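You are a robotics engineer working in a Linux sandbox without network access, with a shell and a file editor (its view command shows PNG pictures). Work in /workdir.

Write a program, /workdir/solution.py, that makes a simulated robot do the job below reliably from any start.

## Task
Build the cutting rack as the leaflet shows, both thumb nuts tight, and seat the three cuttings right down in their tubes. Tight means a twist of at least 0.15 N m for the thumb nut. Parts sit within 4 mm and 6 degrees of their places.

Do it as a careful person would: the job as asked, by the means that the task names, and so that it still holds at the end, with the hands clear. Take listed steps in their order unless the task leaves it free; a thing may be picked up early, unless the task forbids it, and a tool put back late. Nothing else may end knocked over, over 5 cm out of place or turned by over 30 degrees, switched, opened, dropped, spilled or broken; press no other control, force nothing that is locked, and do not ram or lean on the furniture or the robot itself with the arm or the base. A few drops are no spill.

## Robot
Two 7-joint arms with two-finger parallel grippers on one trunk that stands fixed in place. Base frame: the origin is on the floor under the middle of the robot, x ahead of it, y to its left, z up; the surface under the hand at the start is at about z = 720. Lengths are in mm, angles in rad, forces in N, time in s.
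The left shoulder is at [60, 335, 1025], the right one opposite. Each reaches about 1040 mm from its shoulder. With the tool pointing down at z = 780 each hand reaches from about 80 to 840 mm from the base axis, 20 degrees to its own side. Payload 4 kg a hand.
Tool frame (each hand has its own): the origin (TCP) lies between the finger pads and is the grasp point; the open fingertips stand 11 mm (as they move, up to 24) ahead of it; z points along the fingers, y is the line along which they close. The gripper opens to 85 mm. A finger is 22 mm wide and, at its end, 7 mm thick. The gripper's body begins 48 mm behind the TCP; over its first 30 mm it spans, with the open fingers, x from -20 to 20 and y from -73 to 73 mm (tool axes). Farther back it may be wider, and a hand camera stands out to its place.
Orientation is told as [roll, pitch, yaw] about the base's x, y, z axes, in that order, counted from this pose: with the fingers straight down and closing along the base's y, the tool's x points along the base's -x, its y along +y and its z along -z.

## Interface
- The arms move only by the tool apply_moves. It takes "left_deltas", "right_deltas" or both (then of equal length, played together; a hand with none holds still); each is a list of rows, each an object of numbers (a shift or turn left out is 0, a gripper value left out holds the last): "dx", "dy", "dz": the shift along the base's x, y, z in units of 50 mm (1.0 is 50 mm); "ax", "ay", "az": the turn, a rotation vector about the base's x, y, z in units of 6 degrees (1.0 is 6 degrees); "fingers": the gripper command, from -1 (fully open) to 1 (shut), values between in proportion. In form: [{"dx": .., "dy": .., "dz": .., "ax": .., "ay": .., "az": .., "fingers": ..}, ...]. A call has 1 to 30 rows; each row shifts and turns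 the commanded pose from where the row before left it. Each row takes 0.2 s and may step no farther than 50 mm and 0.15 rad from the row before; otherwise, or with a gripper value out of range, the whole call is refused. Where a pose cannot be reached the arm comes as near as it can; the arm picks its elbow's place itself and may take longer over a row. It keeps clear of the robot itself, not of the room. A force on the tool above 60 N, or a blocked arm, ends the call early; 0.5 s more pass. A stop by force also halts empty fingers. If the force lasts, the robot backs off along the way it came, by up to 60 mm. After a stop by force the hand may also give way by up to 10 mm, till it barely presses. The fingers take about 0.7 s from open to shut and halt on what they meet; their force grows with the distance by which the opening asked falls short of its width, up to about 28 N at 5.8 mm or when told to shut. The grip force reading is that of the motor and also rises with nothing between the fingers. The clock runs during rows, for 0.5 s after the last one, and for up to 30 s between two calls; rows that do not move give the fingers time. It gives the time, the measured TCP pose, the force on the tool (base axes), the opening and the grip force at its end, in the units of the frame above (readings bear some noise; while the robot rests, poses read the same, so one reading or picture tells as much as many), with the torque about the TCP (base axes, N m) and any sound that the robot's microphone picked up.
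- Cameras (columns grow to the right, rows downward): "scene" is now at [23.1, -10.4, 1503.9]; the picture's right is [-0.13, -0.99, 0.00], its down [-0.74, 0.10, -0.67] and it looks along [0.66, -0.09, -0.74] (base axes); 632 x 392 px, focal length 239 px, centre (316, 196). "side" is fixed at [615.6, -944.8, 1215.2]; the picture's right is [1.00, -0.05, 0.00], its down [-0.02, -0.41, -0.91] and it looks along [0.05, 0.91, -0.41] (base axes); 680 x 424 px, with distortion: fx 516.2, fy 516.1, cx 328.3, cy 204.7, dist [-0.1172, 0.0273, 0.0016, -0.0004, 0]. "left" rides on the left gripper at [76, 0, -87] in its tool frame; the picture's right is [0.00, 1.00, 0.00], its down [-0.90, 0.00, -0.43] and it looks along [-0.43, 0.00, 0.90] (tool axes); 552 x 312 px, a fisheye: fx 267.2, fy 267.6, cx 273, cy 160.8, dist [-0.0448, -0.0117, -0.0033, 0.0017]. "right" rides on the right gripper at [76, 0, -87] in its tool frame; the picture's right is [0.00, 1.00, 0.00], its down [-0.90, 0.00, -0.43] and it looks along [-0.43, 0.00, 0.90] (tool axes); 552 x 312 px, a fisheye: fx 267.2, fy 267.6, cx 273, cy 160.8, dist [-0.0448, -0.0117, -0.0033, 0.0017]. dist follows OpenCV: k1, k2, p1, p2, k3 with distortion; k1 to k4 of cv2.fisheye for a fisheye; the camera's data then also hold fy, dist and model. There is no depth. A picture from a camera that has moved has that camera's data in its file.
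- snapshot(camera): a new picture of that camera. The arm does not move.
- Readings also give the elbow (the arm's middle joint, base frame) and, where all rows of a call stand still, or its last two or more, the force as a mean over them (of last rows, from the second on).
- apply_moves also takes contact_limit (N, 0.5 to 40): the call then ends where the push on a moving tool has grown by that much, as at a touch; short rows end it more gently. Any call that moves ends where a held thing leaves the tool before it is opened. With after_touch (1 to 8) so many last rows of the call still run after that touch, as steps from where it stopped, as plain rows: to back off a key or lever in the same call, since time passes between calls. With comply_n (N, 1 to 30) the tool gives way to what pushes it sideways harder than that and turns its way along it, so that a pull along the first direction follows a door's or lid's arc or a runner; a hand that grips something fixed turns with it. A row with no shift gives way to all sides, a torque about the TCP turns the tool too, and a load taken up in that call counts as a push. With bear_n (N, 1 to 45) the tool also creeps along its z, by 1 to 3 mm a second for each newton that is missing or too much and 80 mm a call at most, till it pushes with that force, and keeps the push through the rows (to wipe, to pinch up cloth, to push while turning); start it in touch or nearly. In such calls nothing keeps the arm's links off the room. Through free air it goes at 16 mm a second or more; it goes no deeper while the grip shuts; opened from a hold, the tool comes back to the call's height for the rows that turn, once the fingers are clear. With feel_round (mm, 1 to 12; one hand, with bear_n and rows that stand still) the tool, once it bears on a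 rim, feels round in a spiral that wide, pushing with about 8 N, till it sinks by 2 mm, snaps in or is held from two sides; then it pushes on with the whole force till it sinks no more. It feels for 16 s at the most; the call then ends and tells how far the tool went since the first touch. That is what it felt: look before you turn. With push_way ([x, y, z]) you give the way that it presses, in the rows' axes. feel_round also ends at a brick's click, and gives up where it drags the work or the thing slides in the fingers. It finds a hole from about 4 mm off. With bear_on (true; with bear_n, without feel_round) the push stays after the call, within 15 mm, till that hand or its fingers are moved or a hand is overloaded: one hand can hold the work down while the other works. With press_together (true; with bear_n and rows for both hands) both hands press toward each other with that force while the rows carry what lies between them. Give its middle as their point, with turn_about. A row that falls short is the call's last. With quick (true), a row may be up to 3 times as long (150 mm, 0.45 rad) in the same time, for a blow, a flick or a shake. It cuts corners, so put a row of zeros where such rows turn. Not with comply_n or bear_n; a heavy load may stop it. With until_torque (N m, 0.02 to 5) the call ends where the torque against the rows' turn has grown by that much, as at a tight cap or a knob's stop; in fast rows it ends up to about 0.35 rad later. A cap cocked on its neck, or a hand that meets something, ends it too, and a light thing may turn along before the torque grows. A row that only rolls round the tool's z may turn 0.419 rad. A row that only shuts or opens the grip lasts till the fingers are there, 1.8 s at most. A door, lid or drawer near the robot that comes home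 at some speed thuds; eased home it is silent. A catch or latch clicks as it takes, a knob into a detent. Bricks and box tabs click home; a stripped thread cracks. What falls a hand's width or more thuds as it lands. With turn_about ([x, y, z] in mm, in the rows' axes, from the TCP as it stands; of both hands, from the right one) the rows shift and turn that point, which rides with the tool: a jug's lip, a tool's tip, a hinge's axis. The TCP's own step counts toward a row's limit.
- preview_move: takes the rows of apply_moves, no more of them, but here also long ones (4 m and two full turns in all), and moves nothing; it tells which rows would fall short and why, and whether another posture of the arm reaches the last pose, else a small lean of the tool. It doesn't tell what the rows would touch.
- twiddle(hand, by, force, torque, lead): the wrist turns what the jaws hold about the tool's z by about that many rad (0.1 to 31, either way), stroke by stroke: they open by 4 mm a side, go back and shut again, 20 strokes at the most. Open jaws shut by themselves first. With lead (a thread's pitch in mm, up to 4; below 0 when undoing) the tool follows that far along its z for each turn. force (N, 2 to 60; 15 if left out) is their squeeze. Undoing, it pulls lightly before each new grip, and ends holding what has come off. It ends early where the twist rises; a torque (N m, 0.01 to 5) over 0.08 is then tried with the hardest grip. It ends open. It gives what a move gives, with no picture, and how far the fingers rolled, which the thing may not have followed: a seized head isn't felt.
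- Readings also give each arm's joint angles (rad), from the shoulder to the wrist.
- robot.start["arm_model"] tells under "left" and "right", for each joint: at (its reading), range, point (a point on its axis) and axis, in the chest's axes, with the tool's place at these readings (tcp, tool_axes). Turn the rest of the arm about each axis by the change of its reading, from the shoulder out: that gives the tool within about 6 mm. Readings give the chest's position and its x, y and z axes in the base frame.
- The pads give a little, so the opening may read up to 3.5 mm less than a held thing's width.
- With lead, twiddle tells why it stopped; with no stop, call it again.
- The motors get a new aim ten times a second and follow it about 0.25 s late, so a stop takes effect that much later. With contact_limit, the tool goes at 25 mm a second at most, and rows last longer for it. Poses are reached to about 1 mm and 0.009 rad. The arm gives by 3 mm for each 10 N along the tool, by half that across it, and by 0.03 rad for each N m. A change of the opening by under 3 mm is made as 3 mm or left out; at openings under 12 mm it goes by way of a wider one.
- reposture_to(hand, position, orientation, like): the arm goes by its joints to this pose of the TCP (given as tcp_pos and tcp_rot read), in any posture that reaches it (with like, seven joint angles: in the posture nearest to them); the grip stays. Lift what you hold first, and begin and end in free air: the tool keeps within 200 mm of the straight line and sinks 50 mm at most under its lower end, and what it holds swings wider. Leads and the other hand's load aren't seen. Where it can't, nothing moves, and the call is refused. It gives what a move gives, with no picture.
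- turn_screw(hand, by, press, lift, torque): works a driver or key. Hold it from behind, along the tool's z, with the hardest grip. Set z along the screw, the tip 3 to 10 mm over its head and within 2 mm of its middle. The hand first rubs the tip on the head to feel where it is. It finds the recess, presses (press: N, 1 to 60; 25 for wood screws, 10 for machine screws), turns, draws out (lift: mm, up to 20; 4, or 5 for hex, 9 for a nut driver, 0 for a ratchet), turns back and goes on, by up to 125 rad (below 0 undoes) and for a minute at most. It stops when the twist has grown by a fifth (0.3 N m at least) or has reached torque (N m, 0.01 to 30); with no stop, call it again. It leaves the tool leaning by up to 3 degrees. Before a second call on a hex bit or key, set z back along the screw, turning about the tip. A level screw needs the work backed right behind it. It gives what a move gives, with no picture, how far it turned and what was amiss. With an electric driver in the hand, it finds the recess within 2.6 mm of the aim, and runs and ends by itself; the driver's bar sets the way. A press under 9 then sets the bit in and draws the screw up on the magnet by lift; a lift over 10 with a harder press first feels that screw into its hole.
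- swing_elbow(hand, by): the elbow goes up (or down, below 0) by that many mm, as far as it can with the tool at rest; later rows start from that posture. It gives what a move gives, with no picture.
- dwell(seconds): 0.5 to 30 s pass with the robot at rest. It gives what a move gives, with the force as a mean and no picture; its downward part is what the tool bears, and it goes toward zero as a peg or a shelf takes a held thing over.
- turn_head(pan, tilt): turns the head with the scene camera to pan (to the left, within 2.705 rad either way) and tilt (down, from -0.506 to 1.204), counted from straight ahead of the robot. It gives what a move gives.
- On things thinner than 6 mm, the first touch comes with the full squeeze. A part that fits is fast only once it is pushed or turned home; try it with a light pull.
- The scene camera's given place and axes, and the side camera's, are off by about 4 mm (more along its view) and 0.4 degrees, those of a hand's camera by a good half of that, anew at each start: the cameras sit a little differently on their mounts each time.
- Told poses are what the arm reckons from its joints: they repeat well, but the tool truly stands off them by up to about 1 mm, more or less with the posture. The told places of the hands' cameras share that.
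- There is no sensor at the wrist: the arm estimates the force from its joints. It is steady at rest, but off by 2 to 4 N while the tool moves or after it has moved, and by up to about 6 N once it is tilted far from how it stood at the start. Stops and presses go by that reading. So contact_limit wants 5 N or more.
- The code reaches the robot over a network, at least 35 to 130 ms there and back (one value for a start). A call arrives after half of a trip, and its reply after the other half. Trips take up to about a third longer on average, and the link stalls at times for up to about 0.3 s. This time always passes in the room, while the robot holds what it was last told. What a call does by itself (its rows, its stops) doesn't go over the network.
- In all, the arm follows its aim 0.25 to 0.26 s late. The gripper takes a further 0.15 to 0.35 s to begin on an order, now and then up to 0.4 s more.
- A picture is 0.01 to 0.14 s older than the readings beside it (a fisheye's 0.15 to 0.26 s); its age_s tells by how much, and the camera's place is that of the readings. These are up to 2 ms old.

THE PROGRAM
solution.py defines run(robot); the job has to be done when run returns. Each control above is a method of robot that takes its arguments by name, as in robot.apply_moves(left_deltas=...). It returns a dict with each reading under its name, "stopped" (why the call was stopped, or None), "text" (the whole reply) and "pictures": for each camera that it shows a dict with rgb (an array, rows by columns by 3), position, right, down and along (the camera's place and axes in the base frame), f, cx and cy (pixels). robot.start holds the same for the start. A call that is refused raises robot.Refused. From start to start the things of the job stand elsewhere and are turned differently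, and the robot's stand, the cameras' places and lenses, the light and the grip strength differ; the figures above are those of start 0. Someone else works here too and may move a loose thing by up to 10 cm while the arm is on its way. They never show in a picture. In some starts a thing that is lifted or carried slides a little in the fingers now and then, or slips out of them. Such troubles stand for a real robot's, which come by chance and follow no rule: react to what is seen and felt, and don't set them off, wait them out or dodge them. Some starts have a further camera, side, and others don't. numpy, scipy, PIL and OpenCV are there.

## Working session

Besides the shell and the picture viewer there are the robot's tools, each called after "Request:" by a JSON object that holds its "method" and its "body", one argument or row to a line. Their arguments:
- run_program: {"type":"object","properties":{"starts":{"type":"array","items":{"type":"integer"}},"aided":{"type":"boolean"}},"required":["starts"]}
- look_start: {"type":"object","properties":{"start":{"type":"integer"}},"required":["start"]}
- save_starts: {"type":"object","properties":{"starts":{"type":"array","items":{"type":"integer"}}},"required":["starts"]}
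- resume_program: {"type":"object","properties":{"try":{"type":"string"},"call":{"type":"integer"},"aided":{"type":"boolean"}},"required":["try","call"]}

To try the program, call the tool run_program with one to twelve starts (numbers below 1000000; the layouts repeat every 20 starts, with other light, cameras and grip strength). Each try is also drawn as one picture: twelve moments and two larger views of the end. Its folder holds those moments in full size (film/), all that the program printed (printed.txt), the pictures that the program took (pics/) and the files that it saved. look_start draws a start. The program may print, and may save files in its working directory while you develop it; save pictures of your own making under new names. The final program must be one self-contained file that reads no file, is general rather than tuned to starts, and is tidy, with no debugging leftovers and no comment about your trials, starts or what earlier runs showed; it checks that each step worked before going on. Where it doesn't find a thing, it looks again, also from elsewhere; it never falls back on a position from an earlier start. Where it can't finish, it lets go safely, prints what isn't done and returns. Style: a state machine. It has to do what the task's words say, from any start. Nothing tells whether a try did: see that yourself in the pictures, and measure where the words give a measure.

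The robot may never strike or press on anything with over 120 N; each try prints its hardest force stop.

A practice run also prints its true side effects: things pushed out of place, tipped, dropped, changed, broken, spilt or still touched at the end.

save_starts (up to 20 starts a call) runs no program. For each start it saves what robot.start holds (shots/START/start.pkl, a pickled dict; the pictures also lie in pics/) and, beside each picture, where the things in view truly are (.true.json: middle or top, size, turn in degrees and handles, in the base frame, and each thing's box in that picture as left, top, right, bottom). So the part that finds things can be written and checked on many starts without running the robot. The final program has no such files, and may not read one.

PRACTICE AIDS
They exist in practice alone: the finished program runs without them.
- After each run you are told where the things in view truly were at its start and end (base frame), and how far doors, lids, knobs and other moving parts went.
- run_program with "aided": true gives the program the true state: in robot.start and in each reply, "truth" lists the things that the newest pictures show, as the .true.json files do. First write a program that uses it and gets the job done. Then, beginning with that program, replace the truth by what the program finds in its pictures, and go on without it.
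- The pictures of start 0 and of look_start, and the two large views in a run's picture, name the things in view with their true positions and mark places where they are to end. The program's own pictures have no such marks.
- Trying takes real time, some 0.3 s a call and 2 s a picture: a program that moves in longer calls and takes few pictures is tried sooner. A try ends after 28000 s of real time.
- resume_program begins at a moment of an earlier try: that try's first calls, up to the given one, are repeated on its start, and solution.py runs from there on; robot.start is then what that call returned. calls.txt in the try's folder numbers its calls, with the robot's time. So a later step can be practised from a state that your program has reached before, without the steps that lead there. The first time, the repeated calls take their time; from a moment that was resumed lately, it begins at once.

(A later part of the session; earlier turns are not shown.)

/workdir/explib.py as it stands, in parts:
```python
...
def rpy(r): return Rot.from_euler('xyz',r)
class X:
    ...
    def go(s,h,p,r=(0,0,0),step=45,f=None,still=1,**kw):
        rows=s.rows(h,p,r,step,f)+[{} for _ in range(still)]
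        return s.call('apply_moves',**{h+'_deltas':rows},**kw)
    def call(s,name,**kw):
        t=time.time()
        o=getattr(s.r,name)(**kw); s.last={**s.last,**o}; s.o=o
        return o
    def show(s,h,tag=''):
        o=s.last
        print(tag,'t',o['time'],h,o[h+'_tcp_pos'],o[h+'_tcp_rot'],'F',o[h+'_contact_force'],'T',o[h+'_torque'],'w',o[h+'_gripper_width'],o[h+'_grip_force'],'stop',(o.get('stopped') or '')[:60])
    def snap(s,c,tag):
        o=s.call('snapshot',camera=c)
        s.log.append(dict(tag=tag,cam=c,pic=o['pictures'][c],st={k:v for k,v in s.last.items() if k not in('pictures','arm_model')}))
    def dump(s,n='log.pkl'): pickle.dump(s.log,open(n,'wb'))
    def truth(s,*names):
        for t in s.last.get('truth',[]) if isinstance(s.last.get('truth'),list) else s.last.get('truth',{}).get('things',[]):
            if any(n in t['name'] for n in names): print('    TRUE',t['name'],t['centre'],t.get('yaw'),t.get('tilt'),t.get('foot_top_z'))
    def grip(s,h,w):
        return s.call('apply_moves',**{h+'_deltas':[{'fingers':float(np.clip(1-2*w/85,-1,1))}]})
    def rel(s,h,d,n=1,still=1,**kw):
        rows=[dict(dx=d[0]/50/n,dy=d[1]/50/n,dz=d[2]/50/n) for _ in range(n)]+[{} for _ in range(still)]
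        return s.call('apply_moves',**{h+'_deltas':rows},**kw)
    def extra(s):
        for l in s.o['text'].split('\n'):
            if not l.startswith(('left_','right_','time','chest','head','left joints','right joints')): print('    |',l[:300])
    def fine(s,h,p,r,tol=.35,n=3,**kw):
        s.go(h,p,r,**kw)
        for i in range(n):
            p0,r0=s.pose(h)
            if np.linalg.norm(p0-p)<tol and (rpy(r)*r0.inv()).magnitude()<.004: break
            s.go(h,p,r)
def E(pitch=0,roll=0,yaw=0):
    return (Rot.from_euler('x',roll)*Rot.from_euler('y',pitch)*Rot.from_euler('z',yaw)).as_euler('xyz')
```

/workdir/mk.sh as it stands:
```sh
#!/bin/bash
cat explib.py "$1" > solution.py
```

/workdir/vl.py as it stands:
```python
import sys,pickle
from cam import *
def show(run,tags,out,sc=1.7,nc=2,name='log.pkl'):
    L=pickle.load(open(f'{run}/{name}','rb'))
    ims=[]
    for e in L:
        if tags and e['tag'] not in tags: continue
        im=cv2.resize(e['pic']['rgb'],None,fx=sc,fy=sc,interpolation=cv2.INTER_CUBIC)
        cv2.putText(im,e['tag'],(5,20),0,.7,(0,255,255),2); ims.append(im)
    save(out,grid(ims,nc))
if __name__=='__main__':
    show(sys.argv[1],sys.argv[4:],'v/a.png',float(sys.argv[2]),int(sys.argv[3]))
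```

Request:
{"method": "resume_program", "body": {
  "try": "runs/011_start0",
  "call": 160,
  "aided": true
}}

```text
start 0: the program ran to its end; ended at 285 s after 65 calls; force stops 0; side effects: none; picture: runs/013_start0/film.png
truly, at the start (base frame, mm): rack upright middle [703.0, 235.0, 777.0], turned -90.0 degrees; rack upright middle [703.0, 160.0, 777.0], turned -90.0 degrees; tube rail middle [848.0, -75.0, 749.0], turned -90.0 degrees; rooting tube middle [698.0, -290.0, 778.0], turned -90.0 degrees; rooting tube middle [698.0, -359.0, 778.0], turned -90.0 degrees; rooting tube middle [698.0, -428.0, 778.0], turned -90.0 degrees; ivy cutting middle [612.0, -363.0, 779.0], turned -90.0 degrees; nerve plant cutting middle [613.0, -432.0, 775.0], turned -90.0 degrees; peperomia cutting middle [615.0, -296.0, 780.0], turned -90.0 degrees; thumb nut middle [608.0, 235.0, 739.0], turned -90.0 degrees; thumb nut middle [608.0, 160.0, 739.0], turned -90.0 degrees; cutting rack base middle [718.0, -75.0, 742.0], turned -90.0 degrees; cutting rack board middle [728.0, -75.0, 749.0], turned -90.0 degrees
truly, at the end (base frame, mm): rack upright middle [718.0, 14.0, 783.0], turned -90.0 degrees; rack upright middle [718.0, -166.0, 783.0], turned -90.0 degrees; tube rail middle [719.0, -76.0, 815.0], turned -90.0 degrees; rooting tube middle [718.0, -30.0, 793.0], turned -90.0 degrees; rooting tube middle [718.0, -75.0, 793.0], turned -90.0 degrees; rooting tube middle [718.0, -122.0, 793.0], turned -91.0 degrees; ivy cutting middle [717.0, -28.0, 839.0], turned -111.0 degrees; nerve plant cutting middle [717.0, -74.0, 835.0], turned -106.0 degrees; peperomia cutting middle [720.0, -123.0, 840.0], turned -107.0 degrees; thumb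 nut middle [608.0, 235.0, 739.0], turned -90.0 degrees; thumb nut middle [608.0, 160.0, 739.0], turned -90.0 degrees; cutting rack base middle [718.0, -76.0, 742.0], turned -90.0 degrees; cutting rack board middle [728.0, -75.0, 749.0], turned -90.0 degrees
 plant cutting [613.0, -432.0, 775.0] -90.0 0 [733.0, 818.0]
grip t 236.3 right [610.7, -433.3, 807.3] [0.002, -0.6, 0.004] F [0.7, -0.8, 0.3] T [0.06, 0.08, -0.07] w 36.0 27.6 stop 
    TRUE nerve plant cutting [613.0, -433.0, 776.0] -91.0 0 [733.0, 818.0]
     J [-0.855, 0.579, -0.84, 1.932, 1.045, 0.333, 2.45] [202.9, -506.1, 1379.0]
    TRUE nerve plant cutting [613.0, -434.0, 894.0] -91.0 0 [852.0, 936.0]
 t 244.6 right [715.9, -75.9, 924.0] [0.003, -0.595, -0.003] F [0.3, -0.1, 0.9] T [0.06, 0.12, -0.13] w 36.0 27.7 stop 
     J [0.145, 0.812, -0.634, 1.382, 1.131, 0.796, 1.909] [359.9, -293.0, 1317.0]
    TRUE nerve plant cutting [718.0, -76.0, 892.0] -91.0 0 [850.0, 935.0]
touch t 249.8 right [716.0, -75.2, 867.2] [0.002, -0.604, -0.002] F [-0.8, -0.9, 1.5] T [0.2, -0.01, -0.12] w 36.0 27.7 stop stopped in row 20 (right hand): the force on the tool change
[715.5272724  -75.         867.01912197]
    TRUE nerve plant cutting [718.0, -75.0, 835.0] -91.0 1 [793.0, 878.0]
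    TRUE nerve plant cutting [717.0, -75.0, 835.0] -91.0 0 [793.0, 878.0]
 t 257.8 right [601.2, -364.2, 874.2] [0.005, -0.995, -0.009] F [0.1, -0.7, -0.1] T [0.09, -0.02, -0.1] w 41.2 0.0 stop 
     J [-0.71, 0.885, -0.84, 2.379, 2.836, 0.984, 0.742] [299.9, -546.1, 1295.0]
     J [-0.677, 1.089, -0.749, 2.457, 2.99, 1.234, 0.733] [344.9, -568.0, 1222.9]
 t 266.3 right [600.2, -363.9, 803.9] [0.002, -0.995, 0.0] F [1.0, -1.3, 0.6] T [0.08, 0.12, -0.1] w 41.2 0.0 stop 
    TRUE ivy cutting [612.0, -363.0, 779.0] -90.0 0 [733.0, 824.0]
grip t 267.7 right [600.1, -363.7, 803.8] [0.003, -0.995, -0.009] F [0.3, -2.1, 2.0] T [0.33, 0.24, 0.09] w 25.2 27.7 stop 
    TRUE ivy cutting [613.0, -362.0, 780.0] -111.0 8 [732.0, 829.0]
     J [-0.761, 0.714, -0.899, 2.361, 2.752, 0.817, 0.738] [251.1, -522.8, 1346.1]
    TRUE ivy cutting [613.0, -362.0, 898.0] -111.0 8 [850.0, 947.0]
 t 274.9 right [705.7, -28.9, 920.0] [-0.002, -1.005, 0.0] F [0.5, -1.7, 0.3] T [0.22, -0.04, 0.07] w 25.2 27.9 stop 
     J [0.19, 0.939, -0.808, 1.677, 2.053, 1.07, 1.063] [392.0, -273.0, 1277.1]
    TRUE ivy cutting [719.0, -27.0, 897.0] -111.0 8 [848.0, 945.0]
touch t 279.9 right [706.0, -28.6, 863.5] [0.005, -1.005, -0.007] F [0.3, -0.5, 1.4] T [0.0, -0.04, -0.18] w 25.2 27.9 stop stopped in row 20 (right hand): the force on the tool change
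[705.74802173 -29.         863.22343617]
    TRUE ivy cutting [720.0, -27.0, 840.0] -111.0 7 [791.0, 888.0]
    TRUE ivy cutting [717.0, -28.0, 839.0] -111.0 0 [793.0, 884.0]
```

```bash
cd /workdir; cat runs/013_start0/printed.txt | cut -c1-150 | grep -v rooting; python3 vl.py runs/013_start0 1.0 3 
```

```text
 t 203.5 right [610.8, -294.4, 876.1] [0.0, -0.199, -0.002] F [-0.8, -0.5, -0.5] T [0.01, -0.09, -0.09] w 40.8 0.0 stop 
     J [-0.426, 0.785, -0.859, 1.592, 0.798, 0.916, 2.45] [324.9, -459.0, 1325.9]
     J [-0.405, 0.826, -0.805, 1.655, 0.86, 0.817, 2.388] [338.1, -458.1, 1313.8]
 t 208.7 right [611.4, -295.8, 807.1] [0.0, -0.199, 0.005] F [-0.2, -0.6, -0.5] T [0.11, 0.03, -0.17] w 40.8 0.1 stop 
    TRUE peperomia cutting [615.0, -295.0, 780.0] -91.0 0 [733.0, 827.0]
grip t 209.9 right [611.0, -295.6, 807.3] [0.0, -0.204, 0.005] F [0.0, -0.1, -0.9] T [0.05, -0.05, -0.22] w 39.6 28.3 stop 
    TRUE peperomia cutting [615.0, -296.0, 780.0] -91.0 0 [733.0, 827.0]
     J [-0.452, 0.724, -0.911, 1.531, 0.728, 1.016, 2.522] [304.0, -457.0, 1343.0]
    TRUE peperomia cutting [615.0, -295.0, 898.0] -91.0 1 [851.0, 946.0]
 t 216.5 right [716.2, -120.4, 923.8] [-0.007, -0.197, -0.002] F [0.1, -0.4, -0.8] T [0.17, -0.02, -0.18] w 39.6 28.0 stop 
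     J [0.072, 0.995, -0.785, 0.88, 0.77, 1.311, 2.463] [410.0, -312.1, 1257.9]
    TRUE peperomia cutting [720.0, -121.0, 897.0] -92.0 1 [849.0, 944.0]
touch t 221.4 right [716.7, -120.3, 867.4] [-0.007, -0.201, -0.003] F [0.2, -1.0, 1.4] T [0.07, -0.11, -0.07] w 39.6 27.8 stop stopped in row 20 (righ
[ 716.01266842 -121.          866.70696051]
    TRUE peperomia cutting [720.0, -120.0, 840.0] -92.0 1 [793.0, 888.0]
    TRUE peperomia cutting [720.0, -122.0, 840.0] -96.0 0 [793.0, 887.0]
 t 227.9 right [611.2, -433.4, 877.6] [-0.003, -0.597, 0.003] F [1.0, 0.2, -0.3] T [-0.01, -0.01, -0.15] w 41.6 0.1 stop 
     J [-0.618, 0.581, -0.489, 1.99, 1.232, 0.113, 2.225] [243.0, -467.0, 1378.0]
     J [-0.188, 0.604, 0.136, 2.098, 1.049, -0.278, 2.314] [295.1, -380.0, 1370.1]
 t 234.6 right [610.6, -433.3, 807.0] [0.0, -0.599, 0.001] F [0.2, -1.0, -0.4] T [0.22, -0.14, -0.08] w 41.6 0.0 stop 
    TRUE nerve plant cutting [613.0, -432.0, 775.0] -90.0 0 [733.0, 818.0]
grip t 236.3 right [610.7, -433.3, 807.3] [0.002, -0.6, 0.004] F [0.7, -0.8, 0.3] T [0.06, 0.08, -0.07] w 36.0 27.6 stop 
    TRUE nerve plant cutting [613.0, -433.0, 776.0] -91.0 0 [733.0, 818.0]
     J [-0.855, 0.579, -0.84, 1.932, 1.045, 0.333, 2.45] [202.9, -506.1, 1379.0]
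    TRUE nerve plant cutting [613.0, -434.0, 894.0] -91.0 0 [852.0, 936.0]
 t 244.6 right [715.9, -75.9, 924.0] [0.003, -0.595, -0.003] F [0.3, -0.1, 0.9] T [0.06, 0.12, -0.13] w 36.0 27.7 stop 
     J [0.145, 0.812, -0.634, 1.382, 1.131, 0.796, 1.909] [359.9, -293.0, 1317.0]
    TRUE nerve plant cutting [718.0, -76.0, 892.0] -91.0 0 [850.0, 935.0]
touch t 249.8 right [716.0, -75.2, 867.2] [0.002, -0.604, -0.002] F [-0.8, -0.9, 1.5] T [0.2, -0.01, -0.12] w 36.0 27.7 stop stopped in row 20 (right 
[715.5272724  -75.         867.01912197]
    TRUE nerve plant cutting [718.0, -75.0, 835.0] -91.0 1 [793.0, 878.0]
    TRUE nerve plant cutting [717.0, -75.0, 835.0] -91.0 0 [793.0, 878.0]
 t 257.8 right [601.2, -364.2, 874.2] [0.005, -0.995, -0.009] F [0.1, -0.7, -0.1] T [0.09, -0.02, -0.1] w 41.2 0.0 stop 
     J [-0.71, 0.885, -0.84, 2.379, 2.836, 0.984, 0.742] [299.9, -546.1, 1295.0]
     J [-0.677, 1.089, -0.749, 2.457, 2.99, 1.234, 0.733] [344.9, -568.0, 1222.9]
 t 266.3 right [600.2, -363.9, 803.9] [0.002, -0.995, 0.0] F [1.0, -1.3, 0.6] T [0.08, 0.12, -0.1] w 41.2 0.0 stop 
    TRUE ivy cutting [612.0, -363.0, 779.0] -90.0 0 [733.0, 824.0]
grip t 267.7 right [600.1, -363.7, 803.8] [0.003, -0.995, -0.009] F [0.3, -2.1, 2.0] T [0.33, 0.24, 0.09] w 25.2 27.7 stop 
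    TRUE ivy cutting [613.0, -362.0, 780.0] -111.0 8 [732.0, 829.0]
     J [-0.761, 0.714, -0.899, 2.361, 2.752, 0.817, 0.738] [251.1, -522.8, 1346.1]
    TRUE ivy cutting [613.0, -362.0, 898.0] -111.0 8 [850.0, 947.0]
 t 274.9 right [705.7, -28.9, 920.0] [-0.002, -1.005, 0.0] F [0.5, -1.7, 0.3] T [0.22, -0.04, 0.07] w 25.2 27.9 stop 
     J [0.19, 0.939, -0.808, 1.677, 2.053, 1.07, 1.063] [392.0, -273.0, 1277.1]
    TRUE ivy cutting [719.0, -27.0, 897.0] -111.0 8 [848.0, 945.0]
touch t 279.9 right [706.0, -28.6, 863.5] [0.005, -1.005, -0.007] F [0.3, -0.5, 1.4] T [0.0, -0.04, -0.18] w 25.2 27.9 stop stopped in row 20 (right h
[705.74802173 -29.         863.22343617]
    TRUE ivy cutting [720.0, -27.0, 840.0] -111.0 7 [791.0, 888.0]
    TRUE ivy cutting [717.0, -28.0, 839.0] -111.0 0 [793.0, 884.0]
```

View /workdir/v/a.png

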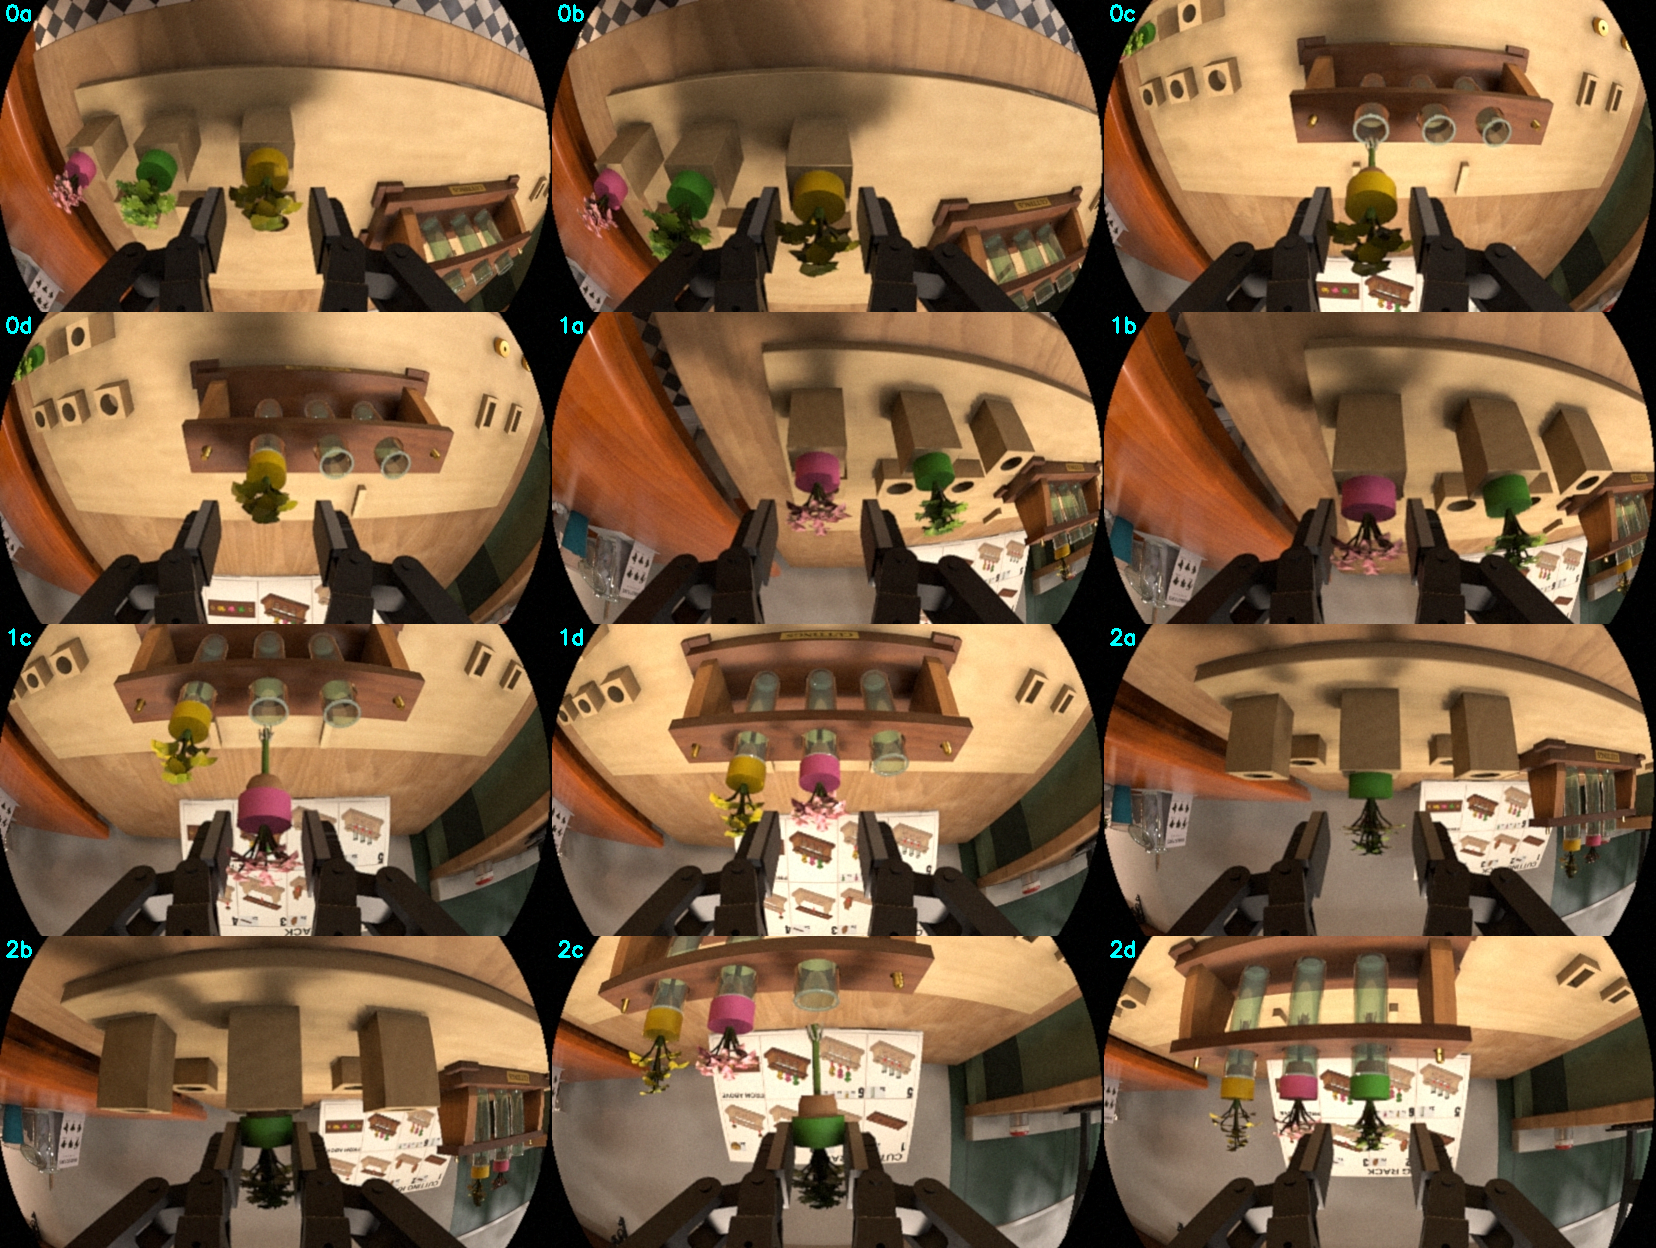

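```bash
cd /workdir; grep -E "^(turn|more|grip|dwell)|nut" runs/010_start0/printed.txt | cut -c1-170 | grep -v "235.0" | tail -42; cat > e12.py <<'EOF'
def run(robot):
    x=X(robot); h='right'
    def J(): print('     J',x.last['right_joint angles'],x.last['right_elbow'])
    x.go(h,[640,-300,950],E(-.3,0,-1.5))
    x.go(h,[640,-300,930],E(-.8,0,-3.1415)); J()
    p=-1.45
    for k,(y0,y1,n) in enumerate(((-364,-29,'ivy'),(-433,-75,'nerve'),(-295,-121,'peper'))):
        r=E(p,0,-3.1415); z=np.array([-np.sin(p),0,-np.cos(p)]); u=np.array([np.cos(p),0,-np.sin(p)])
        off=np.array([5,0,1.5])+11*u-24*z
        P=np.array([613,y0,779])+off
        x.go(h,P+[-5,0,75],r,f=0.1); x.show(h); J(); x.snap(h,f'{k}0')
        x.go(h,P+[-40,0,35],r); x.show(h); J()
        x.fine(h,P-z*40,r); x.show(h); x.snap(h,f'{k}a'); J()
        x.fine(h,P,r); x.show(h); x.truth(n)
        x.grip(h,0); x.show(h,'grip'); x.truth(n); x.snap(h,f'{k}b')
        x.rel(h,[0,0,60],3); J()
        x.go(h,[640,-250,915],r); J()
        Q=np.array([718,y1,839])+off
        x.go(h,Q+[-50,0,62],r)
        x.fine(h,Q+[0,0,57],r); x.show(h); J(); x.snap(h,f'{k}c'); x.truth(n)
        x.rel(h,[0,0,-64],20,0,contact_limit=6); x.show(h,'touch'); print(Q); x.truth(n)
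        x.grip(h,36); x.rel(h,-z*55,2); x.snap(h,f'{k}d'); x.truth(n)
        x.go(h,[620,-200,890],r)
    x.dump()
EOF
./mk.sh e12.py
```

```text
turn t 197.5 left [715.9, 15.9, 848.1] [-0.012, -0.023, 0.005] F [1.2, 0.0, 1.1] T [0.05, -0.03, -0.02] w 23.6 27.7 stop 
    TRUE thumb nut [716.0, 14.0, 831.0] 50.0 1 [823.0, 839.0]
grip t 206.6 left [716.1, 15.4, 847.8] [0.012, -0.029, -0.852] F [0.3, -0.5, 0.3] T [0.15, -0.04, 0.13] w 23.6 27.7 stop 
turn t 212.6 left [715.7, 15.9, 846.8] [-0.009, -0.022, 0.009] F [1.7, 0.4, 2.5] T [0.23, 0.15, 0.09] w 23.2 28.0 stop 
    TRUE thumb nut [717.0, 14.0, 830.0] 102.0 1 [822.0, 838.0]
grip t 221.6 left [715.8, 15.4, 846.9] [0.016, -0.028, -0.829] F [0.0, 0.1, 1.8] T [0.21, -0.02, -0.01] w 24.0 27.7 stop 
turn t 227.7 left [715.6, 15.6, 845.8] [-0.012, -0.023, -0.014] F [0.7, -0.6, 0.3] T [0.29, 0.02, 0.03] w 24.0 27.7 stop 
    TRUE thumb nut [716.0, 14.0, 829.0] 149.0 1 [822.0, 837.0]
grip t 236.5 left [716.1, 15.5, 845.5] [0.014, -0.028, -0.82] F [0.7, -0.3, 0.9] T [0.11, 0.07, 0.16] w 23.2 28.5 stop 
turn t 242.7 left [715.6, 15.5, 845.1] [-0.007, -0.023, -0.012] F [0.2, 0.0, -1.0] T [0.29, 0.23, 0.01] w 23.2 27.7 stop 
    TRUE thumb nut [716.0, 14.0, 829.0] -165.0 1 [821.0, 837.0]
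grip t 251.6 left [716.2, 14.9, 845.3] [0.014, -0.03, -0.843] F [0.8, 0.0, 2.3] T [-0.05, 0.15, -0.02] w 23.6 27.5 stop 
turn t 257.6 left [715.5, 15.6, 844.7] [-0.009, -0.023, 0.009] F [0.1, 1.0, 3.2] T [0.06, 0.29, 0.26] w 23.2 27.8 stop 
    TRUE thumb nut [718.0, 14.0, 828.0] -104.0 0 [820.0, 835.0]
grip t 266.7 left [716.0, 15.9, 844.9] [0.016, -0.026, -0.843] F [0.8, 1.3, 1.9] T [0.05, 0.16, 0.08] w 23.6 27.3 stop 
turn t 278.2 left [714.5, 15.4, 844.7] [-0.009, -0.024, 0.009] F [-2.5, 1.4, 5.7] T [0.07, 0.29, 0.19] w 23.6 28.0 stop 
    TRUE thumb nut [719.0, 14.0, 827.0] -141.0 0 [820.0, 835.0]
grip t 288.2 left [716.4, 15.7, 844.8] [0.009, -0.028, -0.84] F [1.5, -0.8, 4.2] T [0.25, 0.33, -0.04] w 24.0 28.2 stop 
turn t 290.9 left [715.9, 14.9, 845.2] [0.028, -0.007, -1.751] F [0.5, 0.4, 1.8] T [0.2, -0.01, 0.08] w 23.6 27.4 stop stopped in row 4 (left hand): the torque grew by th
    TRUE thumb nut [716.0, 15.0, 828.0] -140.0 1 [820.0, 836.0]
more t 291.7 left [715.8, 14.7, 845.2] [0.028, -0.004, -1.782] F [1.6, 0.3, 1.3] T [-0.02, 0.01, 0.19] w 23.6 28.2 stop 
    TRUE thumb nut [716.0, 15.0, 828.0] -142.0 1 [820.0, 836.0]
more t 292.6 left [715.8, 14.4, 845.3] [0.024, -0.009, -1.818] F [-0.2, 0.2, 0.0] T [-0.19, 0.12, 0.29] w 23.6 27.9 stop 
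    TRUE thumb nut [716.0, 14.0, 828.0] -142.0 1 [820.0, 836.0]
more t 293.5 left [716.1, 14.7, 845.4] [0.025, -0.009, -1.855] F [-0.5, -0.2, 0.7] T [0.02, -0.04, 0.28] w 23.6 27.9 stop 
    TRUE thumb nut [716.0, 14.0, 828.0] -143.0 1 [820.0, 836.0]
more t 294.3 left [715.9, 15.0, 845.4] [0.032, -0.007, -1.894] F [0.2, -0.7, -0.1] T [0.14, 0.06, 0.33] w 23.6 28.2 stop 
    TRUE thumb nut [716.0, 14.0, 828.0] -143.0 1 [820.0, 836.0]
more t 295.1 left [715.8, 14.9, 845.6] [0.032, -0.007, -1.939] F [0.6, -0.2, 0.2] T [0.08, 0.15, 0.22] w 24.0 27.9 stop 
    TRUE thumb nut [716.0, 14.0, 828.0] -143.0 1 [820.0, 836.0]
more t 295.9 left [715.8, 15.0, 845.7] [0.031, -0.007, -1.976] F [-0.4, -0.4, -0.2] T [0.14, -0.04, 0.17] w 24.0 27.6 stop 
    TRUE thumb nut [716.0, 14.0, 828.0] -143.0 2 [820.0, 836.0]
more t 296.8 left [715.7, 14.9, 845.6] [0.03, -0.002, -2.023] F [1.4, -1.1, 1.0] T [0.27, 0.23, 0.19] w 23.6 28.0 stop 
    TRUE thumb nut [716.0, 14.0, 828.0] -143.0 2 [820.0, 836.0]
more t 297.6 left [715.7, 15.0, 845.6] [0.028, -0.002, -2.063] F [0.6, -0.7, -1.1] T [0.12, 0.15, 0.18] w 23.6 28.1 stop 
    TRUE thumb nut [716.0, 14.0, 828.0] -143.0 2 [820.0, 836.0]
more t 298.4 left [715.9, 15.0, 845.6] [0.026, -0.002, -2.105] F [0.2, -0.5, -0.4] T [0.16, 0.01, 0.13] w 23.6 28.4 stop 
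    TRUE thumb nut [716.0, 14.0, 828.0] -143.0 2 [820.0, 836.0]
more t 299.2 left [715.7, 15.0, 845.6] [0.026, -0.002, -2.143] F [0.5, -0.8, -1.7] T [0.08, 0.08, 0.03] w 23.6 27.6 stop 
    TRUE thumb nut [716.0, 14.0, 828.0] -143.0 2 [820.0, 836.0]
dwell t 300.9 left [715.7, 15.0, 845.6] [0.026, -0.002, -2.143] F [0.4, -0.2, -0.4] T [0.03, 0.14, -0.01] w 23.6 27.9 stop 
    TRUE thumb nut [718.0, 14.0, 827.0] -142.0 0 [820.0, 835.0]
```

Request:
{"method": "resume_program", "body": {
  "try": "runs/011_start0",
  "call": 160,
  "aided": true
}}

```text
start 0: the program ran to its end; ended at 302 s after 79 calls; force stops 0; side effects: none; picture: runs/014_start0/film.png
truly, at the start (base frame, mm): rack upright middle [703.0, 235.0, 777.0], turned -90.0 degrees; rack upright middle [703.0, 160.0, 777.0], turned -90.0 degrees; tube rail middle [848.0, -75.0, 749.0], turned -90.0 degrees; rooting tube middle [698.0, -290.0, 778.0], turned -90.0 degrees; rooting tube middle [698.0, -359.0, 778.0], turned -90.0 degrees; rooting tube middle [698.0, -428.0, 778.0], turned -90.0 degrees; ivy cutting middle [612.0, -363.0, 779.0], turned -90.0 degrees; nerve plant cutting middle [613.0, -432.0, 775.0], turned -90.0 degrees; peperomia cutting middle [615.0, -296.0, 780.0], turned -90.0 degrees; thumb nut middle [608.0, 235.0, 739.0], turned -90.0 degrees; thumb nut middle [608.0, 160.0, 739.0], turned -90.0 degrees; cutting rack base middle [718.0, -75.0, 742.0], turned -90.0 degrees; cutting rack board middle [728.0, -75.0, 749.0], turned -90.0 degrees
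truly, at the end (base frame, mm): rack upright middle [717.0, 14.0, 783.0], turned -90.0 degrees; rack upright middle [718.0, -166.0, 783.0], turned -90.0 degrees; tube rail middle [718.0, -76.0, 815.0], turned -90.0 degrees; rooting tube middle [718.0, -30.0, 793.0], turned -90.0 degrees; rooting tube middle [717.0, -75.0, 793.0], turned -90.0 degrees; rooting tube middle [717.0, -122.0, 793.0], turned -90.0 degrees; ivy cutting middle [718.0, -28.0, 839.0], turned -93.0 degrees; nerve plant cutting middle [717.0, -74.0, 835.0], turned -97.0 degrees; peperomia cutting middle [719.0, -123.0, 840.0], turned -95.0 degrees; thumb nut middle [608.0, 235.0, 739.0], turned -90.0 degrees; thumb nut middle [608.0, 160.0, 739.0], turned -90.0 degrees; cutting rack base middle [718.0, -76.0, 742.0], turned -90.0 degrees; cutting rack board middle [728.0, -75.0, 749.0], turned -90.0 degrees
9, 0.833] [435.1, -481.0, 1141.2]
 t 262.7 right [699.8, -74.7, 911.4] [0.026, 1.452, -3.11] F [-0.1, -0.8, -0.4] T [0.05, -0.35, -0.17] w 25.2 28.3 stop 
     J [0.016, 1.372, -1.03, 1.915, -0.281, -1.749, 0.96] [471.9, -332.1, 1113.0]
    TRUE nerve plant cutting [717.0, -74.0, 894.0] -95.0 3 [851.0, 938.0]
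touch t 267.6 right [701.2, -74.6, 853.0] [-0.012, 1.451, 3.132] F [-0.2, -1.1, 1.4] T [0.09, -0.34, -0.09] w 25.2 27.9 stop stopped in row 20 (right hand): the force on the tool change
[700.50041868 -75.         854.31190937]
    TRUE nerve plant cutting [718.0, -74.0, 836.0] -95.0 2 [792.0, 879.0]
    TRUE nerve plant cutting [717.0, -74.0, 835.0] -97.0 0 [793.0, 878.0]
 t 273.5 right [590.6, -294.8, 869.5] [-0.002, 1.448, 3.142] F [0.3, -0.1, 0.0] T [0.18, -0.3, -0.21] w 39.6 0.1 stop 
     J [-0.384, 1.414, -0.649, 2.477, 0.152, -2.016, 0.74] [442.0, -491.0, 1094.0]
 t 275.2 right [555.6, -294.4, 828.9] [0.031, 1.45, -3.115] F [-0.2, -1.2, 0.9] T [-0.02, -0.18, -0.08] w 39.6 0.0 stop 
     J [-0.586, 1.812, -0.812, 2.492, 0.511, -2.049, 1.264] [397.0, -563.1, 929.1]
 t 279.4 right [555.8, -295.0, 799.7] [0.037, 1.45, -3.11] F [-0.4, -1.5, 0.8] T [0.02, -0.26, -0.01] w 39.6 0.1 stop 
     J [-0.635, 1.89, -0.775, 2.429, 0.595, -1.984, 1.292] [379.1, -573.0, 897.0]
 t 283.6 right [595.4, -295.2, 794.1] [-0.044, 1.45, 3.103] F [0.2, -1.0, 0.3] T [0.2, -0.33, -0.09] w 39.6 0.1 stop 
    TRUE peperomia cutting [615.0, -295.0, 780.0] -89.0 0 [733.0, 827.0]
grip t 284.8 right [595.4, -295.1, 794.0] [-0.044, 1.45, 3.103] F [0.2, -0.9, 0.3] T [0.2, -0.34, -0.09] w 25.2 27.8 stop 
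    TRUE peperomia cutting [616.0, -296.0, 783.0] -97.0 5 [734.0, 832.0]
     J [-0.644, 1.733, -0.963, 2.435, 0.375, -1.868, 1.269] [387.9, -586.0, 961.9]
     J [-0.513, 1.611, -1.227, 2.344, 0.086, -1.833, 1.314] [422.0, -544.9, 1013.9]
 t 293.2 right [700.3, -121.2, 911.5] [0.022, 1.449, -3.119] F [0.4, -0.5, 0.0] T [0.08, -0.27, -0.29] w 25.2 27.5 stop 
     J [-0.194, 1.634, -1.323, 1.997, -0.01, -1.794, 1.34] [470.0, -421.0, 1004.9]
    TRUE peperomia cutting [721.0, -122.0, 901.0] -97.0 5 [851.0, 950.0]
touch t 298.2 right [701.5, -121.7, 852.3] [0.019, 1.459, -3.122] F [0.2, -1.3, 1.7] T [-0.03, -0.23, 0.06] w 25.2 27.9 stop stopped in row 20 (right hand): the force on the tool change
[ 700.50041868 -121.          854.31190937]
    TRUE peperomia cutting [722.0, -123.0, 841.0] -97.0 5 [792.0, 890.0]
    TRUE peperomia cutting [719.0, -123.0, 840.0] -95.0 0 [793.0, 887.0]
```

```bash
cd /workdir; cat runs/014_start0/printed.txt | cut -c1-150 | grep -v rooting | head -36; python3 vl.py runs/014_start0 1.0 3 00 0a 0b 0c 0d 1a 1c 2c 2d
```

```text
     J [0.106, 0.443, 0.042, 2.089, -0.169, -0.185, 0.106] [239.9, -316.0, 1404.9]
 t 209.5 right [591.0, -363.2, 869.7] [0.003, 1.457, 3.141] F [0.3, -1.3, -0.4] T [0.06, -0.37, -0.19] w 38.8 0.2 stop 
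     J [-0.183, 1.22, -0.042, 2.491, 0.178, -2.011, 0.134] [446.8, -408.0, 1168.9]
 t 211.4 right [555.3, -364.2, 829.1] [-0.006, 1.447, 3.133] F [0.1, -0.8, 0.0] T [0.11, -0.37, -0.15] w 38.8 0.0 stop 
     J [-0.552, 1.51, -0.384, 2.506, 0.487, -2.051, 0.73] [414.1, -555.1, 1053.1]
 t 215.4 right [555.8, -363.3, 798.7] [-0.005, 1.449, 3.142] F [1.3, -1.6, 0.9] T [0.18, -0.17, -0.21] w 38.8 0.1 stop 
     J [-0.681, 1.641, -0.466, 2.436, 0.607, -1.948, 0.906] [381.9, -598.8, 998.0]
 t 219.6 right [595.3, -363.9, 795.0] [0.004, 1.454, -3.142] F [1.0, -1.9, -0.2] T [0.14, -0.32, -0.14] w 38.8 0.1 stop 
    TRUE ivy cutting [612.0, -363.0, 779.0] -90.0 0 [733.0, 824.0]
grip t 220.8 right [595.2, -364.1, 794.9] [0.005, 1.454, -3.138] F [0.6, -2.6, 0.0] T [0.14, -0.25, -0.07] w 25.2 27.6 stop 
    TRUE ivy cutting [612.0, -362.0, 779.0] -93.0 2 [733.0, 826.0]
     J [-0.682, 1.452, -0.63, 2.44, 0.405, -1.801, 0.855] [380.0, -599.1, 1078.0]
     J [-0.401, 1.356, -0.962, 2.349, -0.035, -1.826, 0.923] [434.0, -496.9, 1120.0]
 t 231.8 right [700.4, -29.6, 911.1] [0.009, 1.45, -3.133] F [0.4, -1.4, 0.6] T [0.05, -0.33, -0.19] w 25.2 27.9 stop 
     J [0.093, 1.442, -1.117, 1.81, -0.271, -1.775, 1.059] [476.0, -301.0, 1085.1]
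    TRUE ivy cutting [717.0, -28.0, 896.0] -93.0 2 [849.0, 942.0]
touch t 236.7 right [701.8, -29.9, 854.3] [0.004, 1.454, -3.142] F [-0.1, -2.1, 1.5] T [0.11, -0.44, -0.08] w 25.2 27.2 stop stopped in row 20 (right 
[700.50041868 -29.         854.31190937]
    TRUE ivy cutting [719.0, -28.0, 839.0] -93.0 2 [793.0, 886.0]
    TRUE ivy cutting [718.0, -28.0, 839.0] -93.0 0 [793.0, 884.0]
 t 243.1 right [590.8, -432.5, 869.2] [-0.003, 1.45, 3.136] F [-0.8, -1.0, 0.6] T [0.13, -0.32, -0.14] w 38.8 0.0 stop 
     J [-0.838, 1.292, -0.494, 2.423, 0.532, -1.621, 0.679] [325.1, -633.9, 1144.1]
 t 244.4 right [555.3, -432.6, 829.5] [0.009, 1.447, -3.126] F [0.5, -0.3, 1.4] T [0.07, -0.15, -0.21] w 38.8 0.0 stop 
     J [-0.866, 1.44, -0.38, 2.445, 0.693, -1.74, 0.757] [326.0, -650.9, 1081.9]
 t 246.5 right [555.5, -432.9, 799.2] [0.011, 1.45, -3.131] F [0.2, -0.9, 1.0] T [0.15, -0.23, -0.12] w 38.8 0.0 stop 
     J [-0.857, 1.524, -0.354, 2.386, 0.726, -1.766, 0.771] [330.9, -652.1, 1046.1]
 t 250.7 right [596.0, -433.1, 794.3] [0.014, 1.45, -3.129] F [-0.2, -2.0, 0.1] T [0.03, -0.35, 0.06] w 38.8 0.2 stop 
    TRUE nerve plant cutting [613.0, -432.0, 775.0] -90.0 0 [733.0, 818.0]
grip t 251.9 right [596.0, -433.1, 794.3] [0.012, 1.45, -3.13] F [0.1, -1.3, -0.2] T [-0.01, -0.34, -0.12] w 25.2 27.1 stop 
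    TRUE nerve plant cutting [613.0, -433.0, 777.0] -96.0 3 [734.0, 820.0]
     J [-0.838, 1.332, -0.49, 2.389, 0.55, -1.62, 0.693] [327.8, -638.1, 1127.0]
     J [-0.363, 1.302, -0.89, 2.349, -0.063, -1.819, 0.833] [435.1, -481.0, 1141.2]
 t 262.7 right [699.8, -74.7, 911.4] [0.026, 1.452, -3.11] F [-0.1, -0.8, -0.4] T [0.05, -0.35, -0.17] w 25.2 28.3 stop 
     J [0.016, 1.372, -1.03, 1.915, -0.281, -1.749, 0.96] [471.9, -332.1, 1113.0]
    TRUE nerve plant cutting [717.0, -74.0, 894.0] -95.0 3 [851.0, 938.0]
touch t 267.6 right [701.2, -74.6, 853.0] [-0.012, 1.451, 3.132] F [-0.2, -1.1, 1.4] T [0.09, -0.34, -0.09] w 25.2 27.9 stop stopped in row 20 (right 
```

View /workdir/v/a.png

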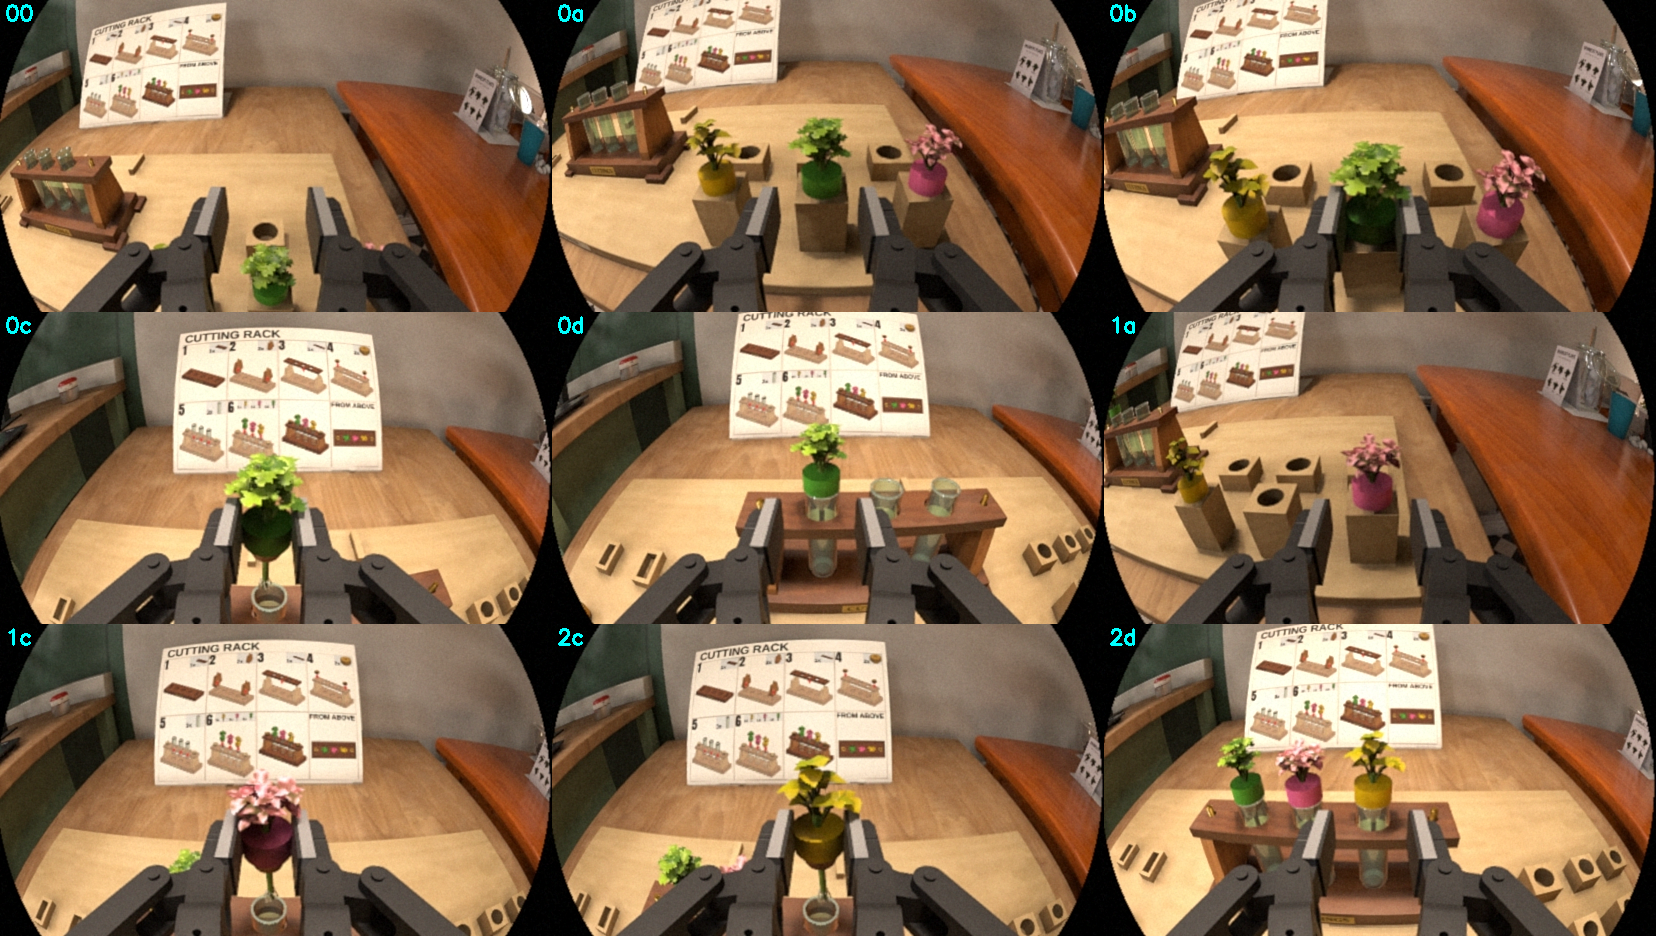

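```bash
cd /workdir; cat > e13.py <<'EOF'
def run(robot):
    x=X(robot); h='left'
    x.rel(h,[0,0,4],1,1); x.rel(h,[-2,1,0],1,2)
    x.rel(h,[0,0,-14],10,0,contact_limit=6)
    x.grip(h,34); x.rel(h,[-20,10,30],2); x.go(h,[500,350,980])
    h='right'
    r=E(-.25,0,0)
    z=rpy(r).apply([0,0,-1.]); u=rpy(r).apply([1.,0,0])
    off=np.array([-6,0,0])+11*u-24*z+[0,0,1.5]
    x.go(h,[600,0,950],r,f=0.)
    P=np.array([608,235,732+1])+off
    x.go(h,P+[0,0,80],r); x.show(h); x.extra()
    r=E(-.25,0,0); 
    x.go(h,[560,100,900],r)
    # tool leaning toward the nut, closing across the lean
    az=np.arctan2(235+330,608-60)
    R=Rot.from_euler('z',az)*Rot.from_euler('y',-.25)*Rot.from_euler('z',-np.pi); r=R.as_euler('xyz')
    x.go(h,[560,100,900],E(-.2,0,-1.2))
    z=R.apply([0,0,-1.]); u=-R.apply([1.,0,0]); d=np.array([np.cos(az),np.sin(az),0])
    off=-8*d+11*u-24*z
    P=np.array([608,235,733.5])+off
    x.go(h,P+[0,0,50],r); x.fine(h,P,r); x.show(h); x.extra(); print(P); x.snap(h,'n0')
    x.grip(h,0); x.show(h,'grip'); x.truth('nut')
    x.rel(h,[0,0,120],3); 
    Q=np.array([717.5,-165.5,733.5+100])+off
    x.go(h,[600,0,900],r)
    x.fine(h,Q+[0,0,3],r); x.show(h); x.truth('nut','upright'); x.snap(h,'n1')
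    x.rel(h,[0,0,-16],8,0,contact_limit=6); x.show(h,'touch'); x.truth('nut')
    x.grip(h,34); x.rel(h,[0,0,15]); x.truth('nut')
    print([t for t in x.last['truth'] if 'nut' in t['name']])
    x.fine(h,[717.5,-165.5,865],(0,0,-1.5)); x.snap(h,'n2')
    x.fine(h,[717.5,-165.5,851],(0,0,-1.5)); x.show(h); print(x.last['right_joint angles'])
    for i in range(4):
        x.call('twiddle',hand=h,by=25,force=15,torque=.3,lead=1.0); x.show(h,'tw'); x.extra(); x.snap(h,f'tw{i}'); x.truth('nut')
        if x.last['right_tcp_pos'][2]<845.8: break
    x.dump()
EOF
./mk.sh e13.py
```

```text
(no output)
```

Request:
{"method": "resume_program", "body": {
  "try": "runs/007_start0",
  "call": 110,
  "aided": true
}}

```text
start 0: the program ran to its end; ended at 381 s after 44 calls; force stops 0; side effects: none; picture: runs/015_start0/film.png
truly, at the start (base frame, mm): rack upright middle [703.0, 235.0, 777.0], turned -90.0 degrees; rack upright middle [703.0, 160.0, 777.0], turned -90.0 degrees; tube rail middle [848.0, -75.0, 749.0], turned -90.0 degrees; rooting tube middle [698.0, -290.0, 778.0], turned -90.0 degrees; rooting tube middle [698.0, -359.0, 778.0], turned -90.0 degrees; rooting tube middle [698.0, -428.0, 778.0], turned -90.0 degrees; ivy cutting middle [612.0, -363.0, 779.0], turned -90.0 degrees; nerve plant cutting middle [613.0, -432.0, 775.0], turned -90.0 degrees; peperomia cutting middle [615.0, -296.0, 780.0], turned -90.0 degrees; thumb nut middle [608.0, 235.0, 739.0], turned -90.0 degrees; thumb nut middle [608.0, 160.0, 739.0], turned -90.0 degrees; cutting rack base middle [718.0, -75.0, 742.0], turned -90.0 degrees; cutting rack board middle [728.0, -75.0, 749.0], turned -90.0 degrees
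truly, at the end (base frame, mm): rack upright middle [718.0, 14.0, 783.0], turned -90.0 degrees; rack upright middle [717.0, -166.0, 783.0], turned -92.0 degrees; tube rail middle [717.0, -76.0, 815.0], turned -90.0 degrees; rooting tube middle [698.0, -290.0, 778.0], turned -90.0 degrees; rooting tube middle [698.0, -359.0, 778.0], turned -90.0 degrees; rooting tube middle [698.0, -428.0, 778.0], turned -90.0 degrees; ivy cutting middle [612.0, -363.0, 779.0], turned -90.0 degrees; nerve plant cutting middle [613.0, -432.0, 775.0], turned -90.0 degrees; peperomia cutting middle [615.0, -296.0, 780.0], turned -90.0 degrees; thumb nut middle [717.0, -166.0, 827.0], turned -117.0 degrees; thumb nut middle [718.0, 14.0, 833.0], turned -91.0 degrees; cutting rack base middle [718.0, -76.0, 742.0], turned -90.0 degrees; cutting rack board middle [728.0, -75.0, 749.0], turned -90.0 degrees; cutting rack leaflet middle [1149.0, -45.0, 853.0], turned -89.0 degrees
rack upright [718.0, -166.0, 783.0] -90.0 0 [738.0, 829.0]
    TRUE thumb nut [718.0, -165.0, 842.0] -89.0 1 [835.0, 850.0]
    TRUE thumb nut [717.0, 14.0, 833.0] -90.0 0 [826.0, 841.0]
touch t 179.6 right [715.7, -167.9, 853.4] [0.0, 0.246, -2.337] F [-0.3, -0.5, -0.4] T [-0.08, -0.11, -0.19] w 23.2 27.8 stop stopped in row 8 (right hand): the force on the tool changed
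    TRUE thumb nut [718.0, -166.0, 834.0] -89.0 0 [826.0, 841.0]
    TRUE thumb nut [717.0, 15.0, 833.0] -91.0 0 [826.0, 841.0]
    TRUE thumb nut [718.0, -165.0, 833.0] -89.0 0 [826.0, 841.0]
    TRUE thumb nut [717.0, 15.0, 833.0] -91.0 0 [826.0, 841.0]
[{'name': 'thumb nut', 'centre': [718.0, -165.0, 833.0], 'size': [24.0, 24.0, 15.0], 'yaw': -89.0, 'tilt': 0, 'foot_top_z': [826.0, 841.0]}, {'name': 'thumb nut', 'centre': [717.0, 15.0, 833.0], 'size': [24.0, 24.0, 15.0], 'yaw': -91.0, 'tilt': 0, 'foot_top_z': [826.0, 841.0]}]
 t 192.0 right [717.6, -165.3, 851.3] [-0.005, -0.003, -1.497] F [0.7, 0.7, 0.0] T [-0.19, -0.01, -0.04] w 34.4 0.1 stop 
[0.101, 1.131, -0.527, 0.674, 0.48, 1.421, 1.218]
tw t 255.9 right [715.9, -164.6, 850.5] [-0.002, 0.005, 0.586] F [0.8, -0.6, 0.1] T [-0.03, -0.04, -0.25] w 35.6 0.0 stop 
    | fingers rolled: 16.755
    | strokes: 6
    TRUE thumb nut [718.0, -166.0, 831.0] 32.0 0 [823.0, 838.0]
    TRUE thumb nut [717.0, 15.0, 833.0] -91.0 0 [826.0, 841.0]
tw t 327.7 right [716.8, -165.2, 849.2] [-0.004, -0.005, 0.41] F [-0.2, 0.1, -0.2] T [0.02, -0.17, -0.03] w 36.0 0.1 stop 
    | fingers rolled: 15.882
    | strokes: 6
    TRUE thumb nut [717.0, -166.0, 828.0] -157.0 0 [821.0, 836.0]
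    TRUE thumb nut [717.0, 15.0, 833.0] -91.0 0 [826.0, 841.0]
tw t 368.2 right [716.7, -165.3, 849.3] [-0.01, 0.005, 1.373] F [0.8, -0.1, 0.3] T [0.07, 0.07, -0.2] w 36.4 0.1 stop the twist at the wrist rose to the torque asked for
    | fingers rolled: 5.166
    | strokes: 4
    | stopped: the twist at the wrist rose to the torque asked for
    TRUE thumb nut [717.0, -166.0, 827.0] -113.0 0 [820.0, 835.0]
    TRUE thumb nut [718.0, 14.0, 833.0] -91.0 0 [826.0, 841.0]
tw t 380.3 right [717.0, -165.4, 849.4] [-0.01, 0.007, 1.276] F [0.5, -0.6, -0.1] T [-0.02, 0.07, -0.16] w 35.6 0.0 stop the twist at the wrist rose to the torque asked for
    | fingers rolled: 0.035
    | strokes: 2
    | stopped: the twist at the wrist rose to the torque asked for
    TRUE thumb nut [717.0, -166.0, 827.0] -117.0 0 [820.0, 835.0]
    TRUE thumb nut [718.0, 14.0, 833.0] -91.0 0 [826.0, 841.0]
```

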